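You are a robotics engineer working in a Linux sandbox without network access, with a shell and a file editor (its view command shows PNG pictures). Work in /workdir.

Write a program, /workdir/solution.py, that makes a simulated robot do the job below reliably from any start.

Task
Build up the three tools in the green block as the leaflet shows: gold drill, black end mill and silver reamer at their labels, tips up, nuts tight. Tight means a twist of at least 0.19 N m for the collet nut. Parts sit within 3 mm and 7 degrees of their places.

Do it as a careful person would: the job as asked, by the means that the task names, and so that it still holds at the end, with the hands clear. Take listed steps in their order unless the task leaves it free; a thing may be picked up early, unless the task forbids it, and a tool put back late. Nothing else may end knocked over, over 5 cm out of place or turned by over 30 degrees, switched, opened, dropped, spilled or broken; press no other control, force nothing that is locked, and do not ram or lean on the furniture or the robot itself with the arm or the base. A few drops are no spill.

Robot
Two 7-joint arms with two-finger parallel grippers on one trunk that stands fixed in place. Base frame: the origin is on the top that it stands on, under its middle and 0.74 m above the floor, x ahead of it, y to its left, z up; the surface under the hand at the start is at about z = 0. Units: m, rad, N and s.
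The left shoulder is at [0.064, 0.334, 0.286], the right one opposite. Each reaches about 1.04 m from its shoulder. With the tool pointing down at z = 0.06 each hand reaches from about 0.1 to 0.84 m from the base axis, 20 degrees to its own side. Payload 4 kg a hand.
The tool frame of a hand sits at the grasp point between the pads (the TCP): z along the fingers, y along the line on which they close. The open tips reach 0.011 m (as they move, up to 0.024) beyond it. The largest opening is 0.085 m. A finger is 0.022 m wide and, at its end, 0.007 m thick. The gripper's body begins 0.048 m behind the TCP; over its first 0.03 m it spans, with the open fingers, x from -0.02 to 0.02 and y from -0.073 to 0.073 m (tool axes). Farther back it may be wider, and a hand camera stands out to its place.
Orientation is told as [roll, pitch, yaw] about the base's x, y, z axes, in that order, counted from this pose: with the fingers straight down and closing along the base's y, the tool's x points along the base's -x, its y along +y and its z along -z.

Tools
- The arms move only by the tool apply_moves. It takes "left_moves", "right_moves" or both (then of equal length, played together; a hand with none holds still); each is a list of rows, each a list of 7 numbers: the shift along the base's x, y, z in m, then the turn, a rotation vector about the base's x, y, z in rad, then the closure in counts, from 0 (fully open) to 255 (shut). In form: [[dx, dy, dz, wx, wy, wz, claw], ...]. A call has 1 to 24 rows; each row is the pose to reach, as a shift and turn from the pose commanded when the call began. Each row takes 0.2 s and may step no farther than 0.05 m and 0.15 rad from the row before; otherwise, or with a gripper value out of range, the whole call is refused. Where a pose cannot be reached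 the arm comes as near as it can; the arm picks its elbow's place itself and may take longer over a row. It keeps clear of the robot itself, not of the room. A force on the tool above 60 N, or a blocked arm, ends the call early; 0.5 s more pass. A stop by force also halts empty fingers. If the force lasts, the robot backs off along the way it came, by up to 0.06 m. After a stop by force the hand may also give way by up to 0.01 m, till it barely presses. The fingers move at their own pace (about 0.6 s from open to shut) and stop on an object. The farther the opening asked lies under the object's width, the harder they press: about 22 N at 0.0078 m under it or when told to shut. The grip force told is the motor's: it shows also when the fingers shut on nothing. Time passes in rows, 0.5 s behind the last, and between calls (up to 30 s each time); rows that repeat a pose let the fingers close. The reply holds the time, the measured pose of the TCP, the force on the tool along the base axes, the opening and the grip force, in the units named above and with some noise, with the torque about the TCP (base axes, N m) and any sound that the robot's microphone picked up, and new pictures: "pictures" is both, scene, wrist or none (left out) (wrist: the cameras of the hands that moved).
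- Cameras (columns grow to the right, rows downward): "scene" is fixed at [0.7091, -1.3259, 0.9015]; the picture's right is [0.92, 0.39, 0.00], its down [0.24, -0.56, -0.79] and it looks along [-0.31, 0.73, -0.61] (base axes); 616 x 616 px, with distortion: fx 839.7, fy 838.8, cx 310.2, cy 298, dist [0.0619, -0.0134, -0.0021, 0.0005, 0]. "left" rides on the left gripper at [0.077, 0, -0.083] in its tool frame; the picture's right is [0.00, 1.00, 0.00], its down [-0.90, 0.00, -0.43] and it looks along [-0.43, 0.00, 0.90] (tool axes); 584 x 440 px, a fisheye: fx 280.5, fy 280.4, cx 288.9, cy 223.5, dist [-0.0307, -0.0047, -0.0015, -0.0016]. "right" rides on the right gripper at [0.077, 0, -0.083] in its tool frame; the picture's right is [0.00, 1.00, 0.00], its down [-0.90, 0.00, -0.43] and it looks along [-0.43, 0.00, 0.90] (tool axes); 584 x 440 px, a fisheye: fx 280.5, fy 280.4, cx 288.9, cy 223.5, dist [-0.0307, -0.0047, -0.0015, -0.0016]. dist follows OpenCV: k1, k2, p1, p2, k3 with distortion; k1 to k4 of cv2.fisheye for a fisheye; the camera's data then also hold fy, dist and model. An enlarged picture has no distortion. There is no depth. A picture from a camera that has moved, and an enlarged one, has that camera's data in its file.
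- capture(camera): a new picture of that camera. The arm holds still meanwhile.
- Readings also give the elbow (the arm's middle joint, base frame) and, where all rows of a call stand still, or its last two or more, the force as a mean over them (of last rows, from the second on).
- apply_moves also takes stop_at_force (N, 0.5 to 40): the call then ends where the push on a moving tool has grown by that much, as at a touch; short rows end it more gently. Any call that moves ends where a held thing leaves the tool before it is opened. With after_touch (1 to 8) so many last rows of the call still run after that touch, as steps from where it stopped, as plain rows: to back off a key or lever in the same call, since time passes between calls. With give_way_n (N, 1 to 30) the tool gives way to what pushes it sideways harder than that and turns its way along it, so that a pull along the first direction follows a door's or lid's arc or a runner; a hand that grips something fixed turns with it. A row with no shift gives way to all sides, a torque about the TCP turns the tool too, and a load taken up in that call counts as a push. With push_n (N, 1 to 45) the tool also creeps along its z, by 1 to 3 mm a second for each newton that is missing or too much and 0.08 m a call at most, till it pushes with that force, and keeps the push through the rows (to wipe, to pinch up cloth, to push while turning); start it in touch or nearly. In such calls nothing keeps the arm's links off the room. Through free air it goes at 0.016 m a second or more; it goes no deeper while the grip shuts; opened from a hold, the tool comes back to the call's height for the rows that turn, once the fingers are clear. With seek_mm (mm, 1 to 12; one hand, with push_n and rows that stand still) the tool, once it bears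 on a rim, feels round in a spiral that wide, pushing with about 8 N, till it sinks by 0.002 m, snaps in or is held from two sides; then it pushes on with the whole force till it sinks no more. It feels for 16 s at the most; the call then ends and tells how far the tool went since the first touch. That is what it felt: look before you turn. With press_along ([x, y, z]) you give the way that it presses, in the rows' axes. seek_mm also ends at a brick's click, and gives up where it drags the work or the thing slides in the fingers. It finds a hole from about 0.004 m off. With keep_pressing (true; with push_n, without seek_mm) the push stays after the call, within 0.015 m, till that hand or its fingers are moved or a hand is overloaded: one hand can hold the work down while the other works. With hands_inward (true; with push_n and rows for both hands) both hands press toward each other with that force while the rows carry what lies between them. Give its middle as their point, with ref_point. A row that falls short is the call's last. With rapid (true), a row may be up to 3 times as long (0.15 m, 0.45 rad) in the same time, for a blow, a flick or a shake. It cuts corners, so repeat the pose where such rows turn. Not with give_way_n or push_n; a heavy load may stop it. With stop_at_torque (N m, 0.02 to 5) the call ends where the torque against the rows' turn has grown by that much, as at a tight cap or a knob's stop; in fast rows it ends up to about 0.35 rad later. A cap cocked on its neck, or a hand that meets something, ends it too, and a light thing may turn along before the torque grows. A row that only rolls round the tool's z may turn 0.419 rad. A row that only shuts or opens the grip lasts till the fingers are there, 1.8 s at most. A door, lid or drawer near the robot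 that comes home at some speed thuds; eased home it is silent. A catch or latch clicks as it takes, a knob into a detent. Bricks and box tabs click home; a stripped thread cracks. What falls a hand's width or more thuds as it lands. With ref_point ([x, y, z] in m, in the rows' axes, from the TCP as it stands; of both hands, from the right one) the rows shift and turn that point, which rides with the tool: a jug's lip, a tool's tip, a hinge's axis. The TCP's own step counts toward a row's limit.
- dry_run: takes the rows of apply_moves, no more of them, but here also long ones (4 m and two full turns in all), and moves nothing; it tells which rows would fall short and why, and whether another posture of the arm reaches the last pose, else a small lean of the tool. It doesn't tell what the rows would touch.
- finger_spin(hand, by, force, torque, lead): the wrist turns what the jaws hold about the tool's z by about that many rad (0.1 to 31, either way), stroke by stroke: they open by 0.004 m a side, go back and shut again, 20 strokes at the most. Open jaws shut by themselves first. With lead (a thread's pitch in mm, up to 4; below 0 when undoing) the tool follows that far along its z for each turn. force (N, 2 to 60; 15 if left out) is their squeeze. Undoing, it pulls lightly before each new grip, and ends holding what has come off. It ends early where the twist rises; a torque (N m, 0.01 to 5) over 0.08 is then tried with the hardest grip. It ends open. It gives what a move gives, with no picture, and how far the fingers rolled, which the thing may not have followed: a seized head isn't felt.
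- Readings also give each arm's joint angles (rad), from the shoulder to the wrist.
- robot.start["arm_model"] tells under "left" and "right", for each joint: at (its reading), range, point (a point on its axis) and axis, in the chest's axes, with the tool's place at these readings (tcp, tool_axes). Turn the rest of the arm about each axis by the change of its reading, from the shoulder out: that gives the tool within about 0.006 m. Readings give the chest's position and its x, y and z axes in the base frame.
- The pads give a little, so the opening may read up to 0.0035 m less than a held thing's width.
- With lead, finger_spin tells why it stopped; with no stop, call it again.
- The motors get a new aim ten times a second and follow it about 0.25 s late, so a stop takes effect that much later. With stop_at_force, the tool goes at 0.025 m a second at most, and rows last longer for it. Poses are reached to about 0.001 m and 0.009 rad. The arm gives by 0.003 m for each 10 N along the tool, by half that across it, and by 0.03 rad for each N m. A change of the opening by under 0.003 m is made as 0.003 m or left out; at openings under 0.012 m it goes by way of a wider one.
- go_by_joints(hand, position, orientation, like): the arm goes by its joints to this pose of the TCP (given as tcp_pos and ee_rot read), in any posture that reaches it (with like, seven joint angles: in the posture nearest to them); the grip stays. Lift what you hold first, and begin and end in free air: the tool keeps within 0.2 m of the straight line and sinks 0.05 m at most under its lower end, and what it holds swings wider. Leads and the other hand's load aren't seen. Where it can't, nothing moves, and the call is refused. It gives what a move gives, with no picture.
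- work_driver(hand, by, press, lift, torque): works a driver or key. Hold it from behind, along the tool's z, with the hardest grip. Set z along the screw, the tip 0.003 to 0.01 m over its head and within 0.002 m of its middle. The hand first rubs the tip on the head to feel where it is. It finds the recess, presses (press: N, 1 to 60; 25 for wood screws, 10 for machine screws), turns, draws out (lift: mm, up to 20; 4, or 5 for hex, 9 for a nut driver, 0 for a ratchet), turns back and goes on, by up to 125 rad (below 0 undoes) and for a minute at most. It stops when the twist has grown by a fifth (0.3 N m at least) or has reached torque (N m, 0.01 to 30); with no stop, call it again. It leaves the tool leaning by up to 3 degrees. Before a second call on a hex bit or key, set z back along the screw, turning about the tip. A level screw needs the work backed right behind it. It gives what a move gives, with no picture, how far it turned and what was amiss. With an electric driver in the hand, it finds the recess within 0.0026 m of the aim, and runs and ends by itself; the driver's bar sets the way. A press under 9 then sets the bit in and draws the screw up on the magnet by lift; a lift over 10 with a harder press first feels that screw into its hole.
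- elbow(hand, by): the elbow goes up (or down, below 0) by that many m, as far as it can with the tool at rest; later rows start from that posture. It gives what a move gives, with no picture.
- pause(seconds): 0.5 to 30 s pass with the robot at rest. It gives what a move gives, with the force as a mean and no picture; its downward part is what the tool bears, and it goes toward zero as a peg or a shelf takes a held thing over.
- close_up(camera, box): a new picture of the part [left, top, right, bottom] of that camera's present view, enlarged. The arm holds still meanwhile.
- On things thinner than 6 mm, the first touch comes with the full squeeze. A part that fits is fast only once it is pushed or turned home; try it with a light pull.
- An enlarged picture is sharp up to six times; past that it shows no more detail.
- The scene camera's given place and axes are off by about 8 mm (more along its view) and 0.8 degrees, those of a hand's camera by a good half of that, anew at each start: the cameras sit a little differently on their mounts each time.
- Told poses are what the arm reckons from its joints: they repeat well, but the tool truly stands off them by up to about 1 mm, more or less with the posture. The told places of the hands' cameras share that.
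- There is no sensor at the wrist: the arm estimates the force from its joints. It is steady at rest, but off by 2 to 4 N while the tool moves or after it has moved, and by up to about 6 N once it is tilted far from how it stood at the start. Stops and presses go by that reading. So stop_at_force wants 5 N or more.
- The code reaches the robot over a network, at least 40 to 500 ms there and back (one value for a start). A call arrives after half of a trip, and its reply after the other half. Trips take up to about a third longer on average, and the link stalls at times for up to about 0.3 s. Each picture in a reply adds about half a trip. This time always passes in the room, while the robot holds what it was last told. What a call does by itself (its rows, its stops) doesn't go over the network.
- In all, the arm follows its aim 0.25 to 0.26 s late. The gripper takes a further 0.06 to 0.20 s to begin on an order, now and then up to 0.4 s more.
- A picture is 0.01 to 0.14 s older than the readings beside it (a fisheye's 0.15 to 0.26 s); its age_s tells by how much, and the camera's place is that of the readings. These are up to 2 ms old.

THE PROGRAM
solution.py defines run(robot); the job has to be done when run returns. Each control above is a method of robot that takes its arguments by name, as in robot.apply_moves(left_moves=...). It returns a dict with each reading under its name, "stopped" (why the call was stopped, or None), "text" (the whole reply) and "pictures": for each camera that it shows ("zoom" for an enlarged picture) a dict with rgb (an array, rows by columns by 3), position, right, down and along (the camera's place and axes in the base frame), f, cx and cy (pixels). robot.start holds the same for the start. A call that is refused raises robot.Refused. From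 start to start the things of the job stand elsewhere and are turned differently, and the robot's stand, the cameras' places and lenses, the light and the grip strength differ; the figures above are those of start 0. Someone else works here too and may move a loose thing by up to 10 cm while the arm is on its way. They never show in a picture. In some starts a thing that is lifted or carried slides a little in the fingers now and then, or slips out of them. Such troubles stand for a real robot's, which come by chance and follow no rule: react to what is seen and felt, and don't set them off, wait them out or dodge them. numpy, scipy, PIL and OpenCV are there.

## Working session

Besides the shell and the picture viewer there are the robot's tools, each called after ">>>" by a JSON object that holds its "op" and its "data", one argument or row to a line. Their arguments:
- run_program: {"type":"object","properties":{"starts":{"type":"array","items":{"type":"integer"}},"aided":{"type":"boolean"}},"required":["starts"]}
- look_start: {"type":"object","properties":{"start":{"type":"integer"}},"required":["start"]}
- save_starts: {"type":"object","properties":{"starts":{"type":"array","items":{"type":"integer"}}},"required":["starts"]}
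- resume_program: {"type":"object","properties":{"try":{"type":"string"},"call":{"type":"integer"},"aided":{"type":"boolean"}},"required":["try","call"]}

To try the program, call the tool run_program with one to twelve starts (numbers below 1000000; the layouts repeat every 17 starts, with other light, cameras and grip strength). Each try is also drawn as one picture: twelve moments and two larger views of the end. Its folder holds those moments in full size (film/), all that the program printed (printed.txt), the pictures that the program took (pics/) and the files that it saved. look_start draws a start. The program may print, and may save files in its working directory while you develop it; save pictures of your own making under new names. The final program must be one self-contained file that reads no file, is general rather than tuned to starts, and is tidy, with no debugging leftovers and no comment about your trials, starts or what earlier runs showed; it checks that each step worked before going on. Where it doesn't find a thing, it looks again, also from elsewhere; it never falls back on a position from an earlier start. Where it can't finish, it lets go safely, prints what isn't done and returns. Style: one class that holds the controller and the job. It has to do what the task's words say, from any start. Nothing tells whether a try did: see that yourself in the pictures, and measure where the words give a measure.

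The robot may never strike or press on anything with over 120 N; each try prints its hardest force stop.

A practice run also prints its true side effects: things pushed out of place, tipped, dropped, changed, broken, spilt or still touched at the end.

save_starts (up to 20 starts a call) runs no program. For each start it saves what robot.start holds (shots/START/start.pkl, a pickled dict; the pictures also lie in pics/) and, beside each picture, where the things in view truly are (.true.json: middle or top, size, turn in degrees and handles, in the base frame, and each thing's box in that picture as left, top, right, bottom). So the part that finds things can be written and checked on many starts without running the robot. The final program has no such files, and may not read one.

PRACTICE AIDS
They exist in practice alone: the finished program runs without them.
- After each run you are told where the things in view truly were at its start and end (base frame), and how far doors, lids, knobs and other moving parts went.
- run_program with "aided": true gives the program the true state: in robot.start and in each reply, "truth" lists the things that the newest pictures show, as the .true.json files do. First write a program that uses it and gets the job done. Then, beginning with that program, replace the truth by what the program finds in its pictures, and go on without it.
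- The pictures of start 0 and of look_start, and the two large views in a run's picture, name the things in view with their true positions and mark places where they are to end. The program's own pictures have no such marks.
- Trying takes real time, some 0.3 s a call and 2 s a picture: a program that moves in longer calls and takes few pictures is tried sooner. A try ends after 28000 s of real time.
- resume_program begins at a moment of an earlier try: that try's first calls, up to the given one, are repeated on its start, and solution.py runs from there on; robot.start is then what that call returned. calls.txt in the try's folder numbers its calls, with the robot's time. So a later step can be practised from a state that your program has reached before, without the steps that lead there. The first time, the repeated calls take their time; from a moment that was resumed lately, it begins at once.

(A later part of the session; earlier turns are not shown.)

```bash
cd /workdir; for d in runs/031_*; do echo "== $d"; grep -hE "PRINT|twist|crack" $d/log.txt | cut -c1-200 | head -30; done
```

```text
== runs/031_start11
[24 41s 74r] PRINT Once more: the block's sockets can't be made out.
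[381 793s 1294r] twist -0.074
[391 804s 1320r] twist 0.254
[470 971s 1589r] twist 0.006
[480 982s 1615r] twist 0.27
[559 1150s 1874r] twist -0.021
[569 1162s 1900r] twist 0.175
[574 1172s 1914r] PRINT The three tools are built and their nuts are tight.
[576 1175s 1917r] PRINT real 1917 pics 113 MB 224
== runs/031_start15
[337 756s 1200r] twist -0.094
[347 768s 1228r] twist 0.399
[426 942s 1504r] twist -0.11
[436 955s 1533r] twist 0.365
[515 1130s 1811r] twist -0.146
[525 1142s 1838r] twist 0.282
[530 1152s 1852r] PRINT The three tools are built and their nuts are tight.
[532 1156s 1855r] PRINT real 1855 pics 94 MB 220
== runs/031_start21
[214 455s 806r] PRINT Once more: the collet has slipped out of the fingers.
[469 930s 1543r] twist 0.056
[479 940s 1566r] twist 0.511
[503 987s 1639r] PRINT Once more: the nut does not sit right.
[523 1019s 1687r] PRINT Once more: the nut does not sit right.
[613 1168s 1930r] twist 0.071
[623 1177s 1950r] twist 0.493
[703 1334s 2232r] twist -0.048
[713 1344s 2256r] twist 0.392
[718 1353s 2270r] PRINT The three tools are built and their nuts are tight.
[720 1356s 2272r] PRINT real 2272 pics 135 MB 238
== runs/031_start26
[83 175s 289r] PRINT Once more: the chuck has slipped out of the fingers.
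[167 340s 571r] PRINT Once more: the chuck does not sit right.
[310 711s 1166r] PRINT Once more: the collet has slipped out of the fingers.
[446 978s 1546r] PRINT Once more: the drill has slipped out of the fingers.
[619 1318s 2067r] twist -0.016
[629 1328s 2092r] twist 0.328
[708 1484s 2394r] twist 0.101
[718 1495s 2423r] twist 0.408
[796 1650s 2705r] twist 0.041
[806 1661s 2732r] twist 0.368
[811 1671s 2746r] PRINT The three tools are built and their nuts are tight.
[813 1674s 2749r] PRINT real 2749 pics 175 MB 245
== runs/031_start37
[164 372s 596r] PRINT Once more: the collet has slipped out of the fingers.
[400 882s 1290r] PRINT Once more: the collet is out of reach.
[452 999s 1437r] PRINT Once more: the collet has slipped out of the fingers.
[676 1502s 2179r] twist -0.041
[686 1513s 2208r] twist 0.348
[766 1709s 2536r] twist 0.032
[776 1720s 2563r] twist 0.335
[878 1922s 2898r] twist -0.08
[888 1934s 2922r] twist 0.318
[894 1951s 2941r] PRINT The three tools are built and their nuts are tight.
[896 1954s 2944r] PRINT real 2944 pics 184 MB 241
== runs/031_start38
[24 36s 75r] PRINT Once more: the block's sockets can't be made out.
[176 345s 590r] PRINT Once more: the fingers touched something on their way to the chuck.
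[298 598s 1012r] PRINT Once more: the collet has slipped out of the fingers.
[559 1102s 1782r] twist 0.094
[569 1111s 1802r] twist 0.478
[584 1140s 1843r] PRINT Once more: the nut has slipped out of the fingers.
[746 1400s 2319r] twist 0.074
[756 1409s 2341r] twist 0.48
[805 1528s 2537r] PRINT Once more: the fingers did not get hold of the nut.
[903 1729s 2894r] twist 0.064
[913 1738s 2917r] twist 0.38
[918 1748s 2930r] PRINT The three tools are built and their nuts are tight.
[920 1751s 2933r] PRINT real 2933 pics 197 MB 235
== runs/031_start39
[24 44s 81r] PRINT Once more: the block's sockets can't be made out.
[220 520s 852r] PRINT Once more: the collet has slipped out of the fingers.
[288 669s 1046r] PRINT Once more: the collet has slipped out of the fingers.
[340 781s 1185r] PRINT Once more: the fingers did not get hold of the collet.
[570 1320s 1944r] twist -0.113
[580 1332s 1972r] twist 0.308
[660 1503s 2270r] twist -0.042
[670 1515s 2298r] twist 0.305
[748 1684s 2599r] twist -0.108
[758 1696s 2624r] twist 0.341
[763 1707s 2636r] PRINT The three tools are built and their nuts are tight.
[765 1710s 2639r] PRINT real 2639 pics 172 MB 240
== runs/031_start43
[408 863s 1421r] twist -0.032
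[418 872s 1444r] twist 0.396
[496 1017s 1697r] twist -0.059
[506 1026s 1716r] twist 0.441
[515 1043s 1738r] PRINT Once more: the nut is no longer where it was.
[695 1398s 2305r] twist -0.105
[705 1407s 2329r] twist 0.375
[710 1415s 2341r] PRINT The three tools are built and their nuts are tight.
[712 1418s 2344r] PRINT real 2344 pics 136 MB 232
== runs/031_start44
[201 446s 777r] PRINT Once more: the fingers did not get hold of the collet.
[414 833s 1405r] twist -0.06
[424 844s 1429r] twist 0.265
[503 998s 1681r] twist -0.022
[513 1007s 1700r] twist 0.282
[592 1161s 1958r] twist -0.109
[602 1171s 1981r] twist 0.204
[607 1180s 1994r] PRINT The three tools are built and their nuts are tight.
[609 1183s 1996r] PRINT real 1996 pics 115 MB 231
== runs/031_start50
[375 780s 1319r] twist 0.143
[385 790s 1341r] twist 0.6
[467 950s 1605r] twist 0.105
[477 960s 1623r] twist 0.596
[572 1136s 1906r] twist 0.116
[582 1146s 1927r] twist 0.571
[587 1154s 1940r] PRINT The three tools are built and their nuts are tight.
[589 1157s 1943r] PRINT real 1943 pics 96 MB 232
```

```bash
cd /workdir; cat dev/parts/a_head.py dev/parts/b_geom.py dev/parts/c_vision.py
```

```text
"""Builds up a drill, an end mill and a reamer in the green block: chucks, then collets, then cutters, then nuts.

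The hand camera surveys the bench and is calibrated on the block's sockets. Parts are found by fitting their
outlines to the pictures. Each part is looked at just before it is taken, and again once it is in its place.
"""
from collections import Counter
from contextlib import suppress
from copy import copy
from functools import lru_cache, partial
from itertools import combinations, cycle, islice, permutations
from types import SimpleNamespace

import cv2
import numpy as np
from PIL import Image, ImageDraw, ImageFont
from scipy.optimize import least_squares
from scipy.spatial.transform import Rotation

UP = np.array([0.0, 0.0, 1.0])

# The robot. A pose is [x, y, z, roll, pitch, yaw], as the robot tells it.
FINGERS_DOWN = np.diag([-1.0, 1.0, -1.0])
SHOULDERS = {"left": np.array([0.06, 0.33, 0.286]), "right": np.array([0.06, -0.33, 0.286])}
UPPER_ARM, FOREARM, WRIST_TO_TCP = 0.421, 0.3145, 0.3095
JOINT_RANGES = np.array([[-2.8, -1.0, 0.5, -1.9, 0.15, -2.85], [2.8, 2.0, 2.51, 1.9, 1.92, 2.85]])
JOINT_SWEEPS = np.array([0.5, 0.5, 0.4, 0.25, 0.35, 0.1])  # about how far each radian moves the hand
FULL_OPENING, METRES_PER_COUNT = 0.0853, 0.000336
PALM_DEPTH = 0.048
CAMERA_PLACE = np.array([0.077, 0.0, -0.083])
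CLEAR_SIGHT = np.array([-0.259, 0.0, 0.966])  # from the camera, past the finger tips
TRAVEL_HEIGHT = 0.115  # above every part that stands on the bench
PLAY = 0.011  # by how much the fingers open wider than a part
SLIDE = 0.013  # by how much a part may sink between the pads
MOST_LEAN = 1.25  # of a hand that takes or places a part
HEADINGS = np.radians(np.arange(0, 360, 10))

# The fixtures. The block's x runs along its row of sockets, with the labels on the side of -y.
BLOCK, PLATE, KEYS = (0.268, 0.072, 0.063), (0.29, 0.122, 0.008), (0.06, 0.016, 0.071)
PARTS_STAND, CHUCK_STAND = (0.176, 0.204, 0.024), (0.076, 0.23, 0.056)
LEAFLET = (0.42, 0.138, 0.265)
SOCKET_PITCH, SOCKET_RADIUS, KEY_HEIGHT = 0.095, 0.0172, 0.008
LABEL_HEIGHT = 0.040
LABELS = {"drill": "T0 TWIST DRILL", "mill": "T0 END MILL", "reamer": "T0 REAMER"}
CUTTER_HOLE = 0.018
THREAD_PITCH, THREAD_LENGTH, TIGHT = 0.0015, 0.006, 0.19

# Where the survey looks from: x and y in the block's frame, x away from the arm, and the turn of the wrist.
STATIONS = [(0.4, 0.08, -40), (0.44, 0.0, -110), (0.25, -0.12, -130), (0.1, 0.08, -50), (0.02, -0.02, 20),
            (-0.12, 0.08, 70), (-0.28, -0.06, 110), (-0.33, 0.1, 40)]

# The parts, all round.
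#   profile: (height, radius) from the foot up and over the top face
#   rests:   (tilt, height of the middle) of the ways it can rest on a flat top
#   grips:   the height on it that the pads take when it stands, when it lies and when it is upside down
#   depths:  how far behind the finger tips that height may lie
#   seat:    the height of its foot when it is in place; rim: the top of what it is set into
#   crown:   the height on it above which it looks unlike that rim; clear: how well its crown must show there
KINDS = {
    "chuck": SimpleNamespace(
        profile=[(0, 0.009), (0.048, 0.0159), (0.048, 0.023), (0.064, 0.023), (0.064, 0.015), (0.084, 0.015),
                 (0.084, 0.016), (0.098, 0.016), (0.098, 0.0125)],
        rests=[(0, 0.049), (1.274, 0.0218), (1.571, 0.023), (3.141, 0.049)], grips=(0.091, 0.056, 0.056),
        depths=(0.02, 0.015, 0.011, 0.006), seat=0.014, rim=0.061, crown=0.047, clear=0.45),
    "collet": SimpleNamespace(
        profile=[(0, 0.009), (0.027, 0.0125), (0.0305, 0.0125), (0.0305, 0.0087), (0.035, 0.0087), (0.035, 0.0055)],
        rests=[(0, 0.0175), (1.44, 0.0111), (3.141, 0.0175)], grips=(0.0285, 0.0285, 0.02),
        depths=(0.008, 0.005, 0.002), seat=0.088, rim=0.112, crown=0.031, clear=0.3),
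    "nut": SimpleNamespace(
        profile=[(0, 0.0165), (0, 0.021), (0.022, 0.021), (0.022, 0.0098)],
        rests=[(0, 0.011), (1.571, 0.021), (3.141, 0.011)], grips=(0.014, 0.011, 0.01),
        depths=(0.011, 0.007, 0.003, 0), seat=0.108, rim=0.078, crown=0.0, clear=0.28),
    **{name: SimpleNamespace(
        profile=[(0, 0.005), (length, 0.005)],
        rests=[(0, length / 2 - CUTTER_HOLE), (1.571, 0.005)], grips=(0.056, 0.056, 0.02),
        depths=(0.01, 0.0035, -0.0015, -0.004, -0.006), seat=0.088, rim=0.123, crown=0.035, clear=0.5)
       for name, length in (("drill", 0.076), ("mill", 0.070), ("reamer", 0.080))},
}


# ---------------------------------------------------------------- geometry

def unit(v):
    return v / (np.linalg.norm(v, axis=-1, keepdims=True) + 1e-12)


def wrap(angle, period=2 * np.pi):
    return (angle + period / 2) % period - period / 2


def grid(*values):
    """Every combination of the values, one to a row."""
    return np.stack(np.meshgrid(*values, indexing="ij"), -1).reshape(-1, len(values))


def about_z(angle):
    return Rotation.from_rotvec(np.multiply.outer(angle, UP)).as_matrix()


def about_y(angle):
    return Rotation.from_rotvec(np.multiply.outer(angle, [0, 1, 0])).as_matrix()


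def frame_along(axis, towards=(0.6, 0.8, 1e-3)):
    """Axes, as columns, with z along the axis and x as near to the other direction as can be."""
    y = unit(np.cross(axis, towards) + 1e-9)
    return np.stack([np.cross(y, axis), y, np.broadcast_to(axis, y.shape)], -1)


def on_bench(place, points):
    """Takes points from the frame of a fixture that stands at [x, y, yaw] into the base frame."""
    return np.asarray(points) @ about_z(place[2]).T + place * [1, 1, 0]


def tool_axes(poses):
    return Rotation.from_euler("xyz", np.asarray(poses)[..., 3:]).as_matrix() @ FINGERS_DOWN


def poses_holding(point, target, angles):
    """Poses with these [roll, pitch, yaw] that bring a point of the tool frame onto the target."""
    poses = np.concatenate([np.zeros_like(angles), angles], -1)
    poses[..., :3] = target - (tool_axes(poses) @ np.asarray(point)[..., None])[..., 0]
    return poses


def raised(poses, height):
    """Poses that are so much higher, by the way that runs along the pads."""
    across = tool_axes(poses)[..., 1]
    way = (UP - across * across[..., 2:]) / (1 - across[..., 2:] ** 2)
    return poses + np.asarray(height)[..., None] * np.concatenate([way, 0 * way], -1)


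def tip_reach(opening):
    """How far the finger tips stand beyond the TCP: the fingers swing on links."""
    return np.sqrt(0.0572 ** 2 - (opening / 2 - 0.005) ** 2) - 0.033


def hand_spheres(opening):
    """Rows of [x, y, z, radius] in the tool frame that fill the gripper, its camera and the wrist."""
    y, z = opening / 2, tip_reach(opening)
    finger = [(x, y + dy, z - 0.001, 0.001) for x in (-0.010, 0.010) for dy in (0.001, 0.006)]
    finger += [(x, y + 0.004, z - dz, 0.0045) for x in (-0.007, 0, 0.007) for dz in (0.0045, 0.013)]
    finger += [(x, y + 0.007, z - dz, 0.008) for x in (-0.004, 0.004) for dz in (0.023, 0.034)]
    knuckle = np.array([(0, y + 0.014, z - 0.051, 0.018), (0, 0.046 + 0.3 * y, -0.075, 0.019)])
    finger = np.vstack([finger, knuckle, knuckle.mean(0)])
    body = [(0, -0.016, -0.076, 0.028), (0, 0.016, -0.076, 0.028), (-0.038, 0, -0.1, 0.022),
            (0.081, 0, -0.099, 0.022), (0.052, 0, -0.11, 0.02), (0, 0, -0.11, 0.041), (0, 0, -0.14, 0.043)]
    body += [(0.055, side, -0.151, 0.025) for side in (-0.027, 0, 0.027)]
    body += [(0, 0, -back, 0.048) for back in (0.175, 0.21, 0.245, 0.28, 0.315)]
    return np.vstack([finger, finger * [1, -1, 1, 1], body])


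def sphere_centres(spheres, poses):
    return poses[..., None, :3] + spheres[:, :3] @ np.swapaxes(tool_axes(poses), -1, -2)


def lowest(spheres, poses):
    return (sphere_centres(spheres, poses)[..., 2] - spheres[:, 3]).min(-1)


def box(centre, axes, size):
    """Distance function of a box whose edges lie along the columns of axes."""
    def distance(points):
        beyond = np.abs((points - centre) @ axes) - np.asarray(size) / 2
        return np.linalg.norm(np.maximum(beyond, 0), axis=-1) + np.minimum(beyond.max(-1), 0)
    return distance


def slab(place, size):
    """Distance function of a box that stands on the bench at [x, y, yaw]."""
    return box(on_bench(place, size[2] / 2 * UP), about_z(place[2]), size)


def slope(place, width):
    """Distance function of the leaning leaflet, with its front edge at [x, y, yaw], and of what is behind it."""
    face = np.array(LEAFLET) * [0, 1, 1]
    axes = frame_along(unit(face), (1, 0, 0))
    return box(on_bench(place, face / 2 + 0.1 * axes[:, 1]), about_z(place[2]) @ axes,
               [width, 0.21, np.linalg.norm(face) + 0.01])


def cylinder(start, end, radius):
    """Distance function of a cylinder with flat ends."""
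    start, end = np.asarray(start, float), np.asarray(end, float)

    def distance(points):
        offset = points - (start + end) / 2
        along = offset @ unit(end - start)
        out = np.sqrt(np.maximum((offset ** 2).sum(-1) - along ** 2, 0)) - radius
        past = np.abs(along) - np.linalg.norm(end - start) / 2
        return np.hypot(np.maximum(out, 0), np.maximum(past, 0)) + np.minimum(np.maximum(out, past), 0)
    return distance


def joints_of(shoulder, poses):
    """The arm with its elbow up and its third joint at 0: the other six angles, as the left arm counts them."""
    axes = tool_axes(poses)
    x, y, z = np.moveaxis(poses[..., :3] - WRIST_TO_TCP * axes[..., 2] - shoulder, -1, 0)
    stretch = (x * x + y * y + z * z - UPPER_ARM ** 2 - FOREARM ** 2) / (2 * UPPER_ARM * FOREARM)
    bend = np.arccos(np.clip(stretch, -1, 1))
    lean = np.arctan2(np.hypot(x, y), z) - np.arctan2(FOREARM * np.sin(bend), UPPER_ARM + FOREARM * np.cos(bend))
    bearing = np.arctan2(y, x)
    hand = np.swapaxes(about_z(bearing) @ about_y(lean + bend), -1, -2) @ axes
    return np.stack([-bearing, lean, bend, np.arctan2(hand[..., 1, 2], hand[..., 0, 2]),
                     np.arccos(hand[..., 2, 2].clip(-1, 1)), np.arctan2(-hand[..., 2, 1], hand[..., 2, 0])], -1)


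def poses_of(shoulder, joints):
    """The poses of the tool for such angles, and the places of the elbow."""
    upper_arm = about_z(-joints[..., 0]) @ about_y(joints[..., 1])
    forearm = upper_arm @ about_y(joints[..., 2])
    axes = forearm @ about_z(joints[..., 3]) @ about_y(joints[..., 4]) @ about_z(joints[..., 5] + np.pi)
    elbows = shoulder + UPPER_ARM * upper_arm[..., 2]
    places = elbows + FOREARM * forearm[..., 2] + WRIST_TO_TCP * axes[..., 2]
    return np.concatenate([places, Rotation.from_matrix(axes @ FINGERS_DOWN).as_euler("xyz")], -1), elbows


def room_of(joints):
    """How far the joints are from the ends of their working range, in about the metres that this is worth."""
    return (np.minimum(joints - JOINT_RANGES[0], JOINT_RANGES[1] - joints) * [0.3, 0.3, 0.3, 0.1, 0.1, 0.1]).min(-1)


# ---------------------------------------------------------------- pictures

def make_view(picture, mount=np.zeros(6), hand=()):
    """A picture with its camera. What the spheres in hand cover is marked as unseen."""
    left, _, right = np.linalg.svd([picture["right"], picture["down"], picture["along"]])
    view = SimpleNamespace(rgb=picture["rgb"], told=(np.array(picture["position"]), left @ right), edges={},
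                           focal=np.array([picture["f"], picture.get("fy", picture["f"])]),
                           centre=np.array([picture["cx"], picture["cy"]]),
                           fisheye=picture["dist"] if picture.get("model") == "fisheye" else None)
    set_mount(view, mount)
    view.seen = np.ones(view.rgb.shape[:2], np.float32)
    if view.fisheye is not None:
        rows, columns = np.indices(view.seen.shape)
        view.seen[np.hypot(columns - view.centre[0], rows - view.centre[1]) > view.focal[0]] = 0
    for *centre, radius in hand:
        if (centre - view.eye) @ view.axes[2] > 1.5 * radius:
            ring = about_z(np.linspace(0, 2 * np.pi, 12))[:, 0] @ frame_along(unit(centre - view.eye)).T
            cv2.fillConvexPoly(view.seen, project(view, centre + (radius + 0.002) * ring).astype(np.int32), 0)
    return view


def set_mount(view, mount):
    """Corrects the told place of a camera by a shift and a turn in its own axes."""
    eye, axes = view.told
    view.eye, view.axes = eye + mount[:3] @ axes, Rotation.from_rotvec(mount[3:]).as_matrix() @ axes


def project(view, points):
    local = (points - view.eye.astype(points.dtype)) @ view.axes.T.astype(points.dtype)
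    if view.fisheye is None:
        scale = 1 / np.maximum(local[..., 2], 1e-3)
    else:
        off_axis = np.hypot(local[..., 0], local[..., 1]) + 1e-9
        angle = np.minimum(np.arctan2(off_axis, local[..., 2]), 1.4)
        scale = angle * np.polyval(np.array([*view.fisheye[::-1], 1], points.dtype), angle * angle) / off_axis
    return local[..., :2] * scale[..., None] * view.focal.astype(points.dtype) + view.centre.astype(points.dtype)


def read_pixels(image, pixels):
    flat = pixels.reshape(-1, 2).astype(np.float32)
    padded = np.pad(flat, ((0, -len(flat) % 1024), (0, 0))).reshape(-1, 1024, 2)
    values = cv2.remap(image, padded, None, cv2.INTER_LINEAR)
    return values.reshape(-1, *image.shape[2:])[:len(flat)].reshape(pixels.shape[:-1] + image.shape[2:])


def agreement(views, images, points):
    """The mean of the views' images at these points in space, over the views that see them."""
    total = count = 0
    for view, image in zip(views, images):
        pixels = project(view, points)
        seen = read_pixels(view.seen, pixels)
        total, count = total + seen * read_pixels(image, pixels), count + seen
    return total / np.maximum(count, 1)


def carving(views, images, points):
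    """Like agreement, but over the three views that give least, so that what is only in line with a thing fades."""
    values = [np.where(read_pixels(view.seen, pixels) > 0.99, read_pixels(image, pixels), np.nan)
              for view, image in zip(views, images) for pixels in [project(view, points)]]
    return np.nansum(np.sort(values, axis=0)[:3], axis=0) / 3


def colour_lead(view, channel):
    """From 0 to 1: how clearly one of red, green and blue leads the other two."""
    rgb = cv2.GaussianBlur(view.rgb.astype(np.float32), (0, 0), 0.7)
    lead = (rgb[..., channel] - np.delete(rgb, channel, -1).max(-1)) / (rgb[..., channel] + 10)
    return np.clip(lead / 0.25, 0, 1)


def paleness(view):
    """The logarithm of the picture's whiteness, without its thin dark print."""
    return 2 * np.log(cv2.morphologyEx(view.rgb.min(-1), cv2.MORPH_CLOSE, np.ones((7, 7))) + np.float32(20))


def edge_field(view, blur):
    """Sharp edges as vectors of twice their angle, about 1 long whatever their contrast; blur is in radians."""
    if blur not in view.edges:
        focal = view.focal[0]
        sharp = max(0.7, 0.0006 * focal)
        image = cv2.GaussianBlur(np.log(view.rgb.astype(np.float32) + 20), (0, 0), sharp)
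        image -= cv2.GaussianBlur(image, (0, 0), 4 * sharp)
        dx, dy = (cv2.Sobel(image, cv2.CV_32F, i, 1 - i, scale=sharp / 8) for i in (1, 0))
        field = np.stack([(dx * dx - dy * dy).mean(-1), 2 * (dx * dy).mean(-1)], -1)
        strength = (dx * dx + dy * dy).mean(-1)
        reach = 2 * int(2 * sharp) + 1
        field *= (view.seen / (cv2.dilate(strength, np.ones((reach, reach))) + 0.011 ** 2))[..., None]
        view.edges[blur] = cv2.GaussianBlur(field, (0, 0), blur * focal) * np.float32(np.hypot(1, blur * focal / sharp))
    return view.edges[blur]


def oddness(view):
    """How much grey patches stand out from what is round them, as small parts do."""
    sharp, usual = cv2.GaussianBlur(view.rgb, (0, 0), 0.7), cv2.medianBlur(view.rgb, 31)
    contrast = np.abs((np.log(sharp + np.float32(20)) - np.log(usual + np.float32(20))).mean(-1))
    grey = 1 - np.maximum(colour_lead(view, 1), colour_lead(view, 2))
    return cv2.GaussianBlur(np.minimum(contrast, 0.35) * grey, (0, 0), 0.015 * view.focal[0])


def blank_edges(view, slabs):
    """Marks the edges of boxes on the bench as unseen, so that they are not taken for the outline of a part."""
    corners = grid([-0.5, 0.5], [-0.5, 0.5], [0, 1])
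    edges = np.array([np.linspace(*ends, 12) for ends in combinations(corners, 2) if sum(ends[0] != ends[1]) == 1])
    for place, size in slabs:
        lines = project(view, on_bench(place, edges * size)).astype(np.int32)
        cv2.polylines(view.seen, list(lines), False, 0, round(0.004 * view.focal[0] / view.eye[2]))
    return view


def in_sight(kind, points, sight):
    """Which points, in a thing's own frame, its body leaves open to view from this direction."""
    rays = points + np.multiply.outer(np.geomspace(0.001, 0.08, 24), np.broadcast_to(sight, points.shape))
    wall = np.interp(rays[..., 2], *np.transpose(KINDS[kind].profile), left=0, right=0)
    return ~(np.hypot(rays[..., 0], rays[..., 1]) < wall - 0.0003).any(0)


@lru_cache(maxsize=None)
def contours(kind, hidden, count):
    """The edges that show on a thing whose lowest part is hidden, as pairs of neighbouring points: so many across
    it, then as many along it. One set for every 4 degrees between its axis and the camera, which is towards +x."""
    profile = np.array(KINDS[kind].profile)
    rings = np.abs(np.diff(np.arctan2(*np.diff(profile, axis=0).T), prepend=np.inf, append=np.inf)) > 0.3
    rings[-1] = kind not in LABELS  # a fluted tip shows none
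    points, tangents = [], []
    for height, radius in [*profile[rings], *[(hidden, np.interp(hidden, *profile.T))] * bool(hidden)]:
        ring = about_z(np.arange(0, 2 * np.pi, 0.0005 / radius))
        points.append(ring[:, :, 0] * radius + height * UP)
        tangents.append(ring[:, :, 1])
    for low, high in zip(profile, profile[1:]):
        side = np.linspace(low, high, int((high[0] - low[0]) / 0.0005))
        for sign in (-1, 1):
            points.append(np.c_[0 * side[:, 0], sign * side[:, 1], side[:, 0]])
            tangents.append(np.tile(unit(np.array([0, sign * (high[1] - low[1]), high[0] - low[0]])), (len(side), 1)))
    points, tangents = np.vstack(points), np.vstack(tangents)
    table = []
    for angle in np.radians(np.arange(0, 181, 4)):
        sight = np.array([np.sin(angle), 0, np.cos(angle)])
        extent = np.linalg.norm(np.cross(tangents, sight), axis=1)
        shown = extent * in_sight(kind, points, sight) * (points[:, 2] >= hidden)
        crosswise = np.abs(tangents[:, 1]) > 0.7 * extent
        lengths = [np.cumsum(shown * group + 1e-9) for group in (crosswise, ~crosswise)]
        chosen = np.hstack([np.searchsorted(run, (np.arange(count) + 0.5) / count * run[-1]) for run in lengths])
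        table.append([points[chosen], points[chosen] + 0.0005 * tangents[chosen]])
    return np.array(table, np.float32)


def edge_match(view, points, onward, blur):
    """How well the picture's edges run from each point towards its onward neighbour, from -1 to 1."""
    pixels = project(view, points)
    run = project(view, onward) - pixels
    x, y = run[..., 0], run[..., 1]
    field = read_pixels(edge_field(view, blur), pixels)
    return (field[..., 0] * (y * y - x * x) - field[..., 1] * 2 * x * y) / (x * x + y * y + 1e-9)


def outline_match(kind, feet, axes, view, blur, hidden=0.0, count=64):
    """How well a thing's outline lies on the picture's edges, for each of many places and directions."""
    sight = unit(view.eye - feet - axes * length_of(kind) * 0.7)
    steps = np.rint(np.degrees(np.arccos(np.clip((sight * axes).sum(-1), -1, 1))) / 4).astype(int)
    frames = frame_along(axes, sight).transpose(0, 2, 1).astype(np.float32)
    points = contours(kind, hidden, count)[steps] @ frames[:, None] + feet[:, None, None].astype(np.float32)
    across, along = edge_match(view, points[:, 0], points[:, 1], blur).reshape(-1, 2, count).mean(-1).T
    return (across + along) / 2 - 0.3 * np.abs(across - along)


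def maximise(score, spread, rounds=6, tries=160):
    """The offset with the best score, by drawing offsets ever closer round the best ones so far."""
    random = np.random.default_rng(0)
    mean, shape = np.zeros(len(spread)), np.diag(spread)
    for _ in range(rounds):
        drawn = np.vstack([mean, mean + random.standard_normal((tries, len(shape))) @ shape])
        best = drawn[np.argsort(-score(drawn))[:tries // 10]]
        mean = best[:4].mean(0)
        shape = np.linalg.qr(np.vstack([(best - mean) / np.sqrt(len(best)), 0.25 * shape]), mode="r")
    return mean


def find_block(views):
    """The block's [x, y, yaw], roughly, from the largest green patch; None if there is none."""
    points = grid(np.arange(-0.2, 0.9, 0.004), np.arange(-0.8, 0.8, 0.004), [BLOCK[2]]).reshape(275, 400, 3)
    green = np.uint8(agreement(views, [colour_lead(view, 1) for view in views], points) > 0.25)
    green = cv2.morphologyEx(cv2.morphologyEx(green, cv2.MORPH_OPEN, np.ones((2, 2))), cv2.MORPH_CLOSE, np.ones((5, 5)))
    count, labels, stats, _ = cv2.connectedComponentsWithStats(green)
    if count < 2 or stats[1:, 4].max() < 300:
        return None
    centre, size, angle = cv2.minAreaRect(np.float32(points[labels == 1 + stats[1:, 4].argmax()][:, :2]))
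    yaw = np.radians(angle + 90 * (size[0] < size[1]))
    outward = centre - SHOULDERS["left" if centre[1] > 0 else "right"][:2]
    return np.array([*centre, yaw + np.pi * (about_z(yaw)[:2, 1] @ outward < 0)])


def sockets_of(block):
    return on_bench(block, [[step * SOCKET_PITCH, 0, BLOCK[2]] for step in (-1, 0, 1)])


def find_socket(view, centre, yaw, reach):
    """The pixel of a socket's middle, from the green round its steel rim, or None."""
    green = colour_lead(view, 1)
    spokes = about_z(yaw + np.radians(np.r_[40:141:5, 220:321:5]))[:, :, 0]

    def green_at(shifts, radius):
        return read_pixels(green, project(view, centre + np.c_[shifts, 0 * shifts[:, 0]][:, None] + radius * spokes))

    def contrast(shifts, band):
        return (green_at(shifts, SOCKET_RADIUS + band) - green_at(shifts, SOCKET_RADIUS - band)).mean(-1)

    if read_pixels(view.seen, project(view, centre + SOCKET_RADIUS * spokes)).mean() < 0.85:
        return None
    shifts = grid(*[np.arange(-reach, reach, 0.0008)] * 2)
    shift = shifts[np.argmax(contrast(shifts, 0.001) + contrast(shifts, 0.003) + contrast(shifts, 0.006))]
    shift = shift + maximise(lambda more: contrast(shift + more, 0.0005), [0.0006] * 2, 4, 60)
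    return project(view, centre + [*shift, 0]) if contrast(shift[None], 0.001)[0] > 0.3 else None


def calibrate(views, block, mount):
    """The block's [x, y, yaw] and the camera's mount that bring the sockets together in all views."""
    values = np.r_[block, mount]

    def misfit(values):
        sockets, errors = sockets_of(values[:3]), []
        for view, index, pixel in sightings:
            set_mount(view, values[3:])
            errors += [*(project(view, sockets[index]) - pixel) / view.focal * 300]
        return np.r_[errors, values[3:6] * 30, values[6:] * 15]

    for reach in (0.024, 0.004):
        sightings = [(view, index, pixel) for view in views for index, socket in enumerate(sockets_of(values[:3]))
                     if (pixel := find_socket(view, socket, values[2], reach)) is not None]
        if len(sightings) < 6:
            raise RuntimeError("the block's sockets can't be made out")
        values = least_squares(misfit, values, loss="cauchy", f_scale=reach * 100, x_scale=0.001).x
        for view in views:
            set_mount(view, values[3:])
    return values[:3], values[3:]


def fit_panel(views, images, middle, across, along, guesses):
    """[x, y, yaw] and contrast of a rectangular face that is bright in the images, starting from the best guess.
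    The face is given by its middle and its two half sides, in the thing's own frame."""
    t = np.linspace(-0.95, 0.95, 10)[:, None]
    sides = [(out, run) for out, run in ((across, along), (along, across)) for out in (out, -np.array(out))]
    border = np.vstack([np.add(middle, out) + t * run for out, run in sides])
    outward = np.vstack([unit(out + 0 * t) for out, _ in sides])

    def contrast(places, band):
        turned = np.stack([border - band * outward, border + band * outward])[:, None] @ about_z(-places[:, 2])
        points, total = (turned + (places * [1, 1, 0])[:, None]).astype(np.float32), 0
        for view, image in zip(views, images):
            pixels = project(view, points)
            inside, outside = read_pixels(image, pixels)
            total = total + np.clip(inside - outside, -0.7, 0.7) * read_pixels(view.seen, pixels).min(0)
        return total.mean(-1) / len(views)

    place = guesses[np.argmax(contrast(guesses, 0.02))]
    for band in (0.012, 0.004):
        place = place + maximise(lambda more: contrast(place + more, band), [band, band, 8 * band], 4)
    return place, contrast(place[None], 0.008)[0]


def places_round(place, xs, ys, degrees):
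    """Every [x, y, yaw] with these shifts and turns from a fixture's place, in its own frame."""
    return on_bench(place, grid(xs, ys, np.radians(degrees))) + place[2] * UP


def fit_block(views, rough):
    """The block's [x, y, yaw] by the outline of its green top."""
    guesses = places_round(rough, np.arange(-0.12, 0.13, 0.015), np.arange(-0.06, 0.07, 0.015), np.arange(-20, 21, 5))
    length, width, height = np.diag(BLOCK)
    return fit_panel(views, [colour_lead(view, 1) for view in views], height, length / 2, width / 2, guesses)[0]


def read_label(view, block, x):
    """How well each of the labels' words matches the print on the block's side at this x."""
    heights, alongs = grid(np.linspace(0.012, -0.012, 49), np.linspace(-0.043, 0.043, 173)).T
    points = on_bench(block, np.c_[x + alongs, 0 * alongs - BLOCK[1] / 2, LABEL_HEIGHT + heights])
    grey = cv2.GaussianBlur(view.rgb.mean(-1).astype(np.float32), (0, 0), 1)
    label = read_pixels(grey, project(view, points)).reshape(49, 173)
    ink = cv2.morphologyEx(label, cv2.MORPH_BLACKHAT, np.ones((9, 9)))
    matches = []
    for words in LABELS.values():
        sheet = Image.new("L", (900, 120))
        ImageDraw.Draw(sheet).text((10, 10), words, 255, ImageFont.load_default(70), stroke_width=2)
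        sheet = sheet.crop(sheet.getbbox())
        sheet = np.float32(sheet.resize((139, round(139 * sheet.height / sheet.width)), Image.LANCZOS))
        matches.append(cv2.matchTemplate(ink, cv2.GaussianBlur(sheet, (0, 0), 1), cv2.TM_CCOEFF_NORMED).max())
    return np.array(matches)


def best_pairing(scores):
    """For each row, a column of its own, so that the scores add up to the most."""
    return max(permutations(range(len(scores))), key=lambda columns: scores[range(len(scores)), columns].sum())
```

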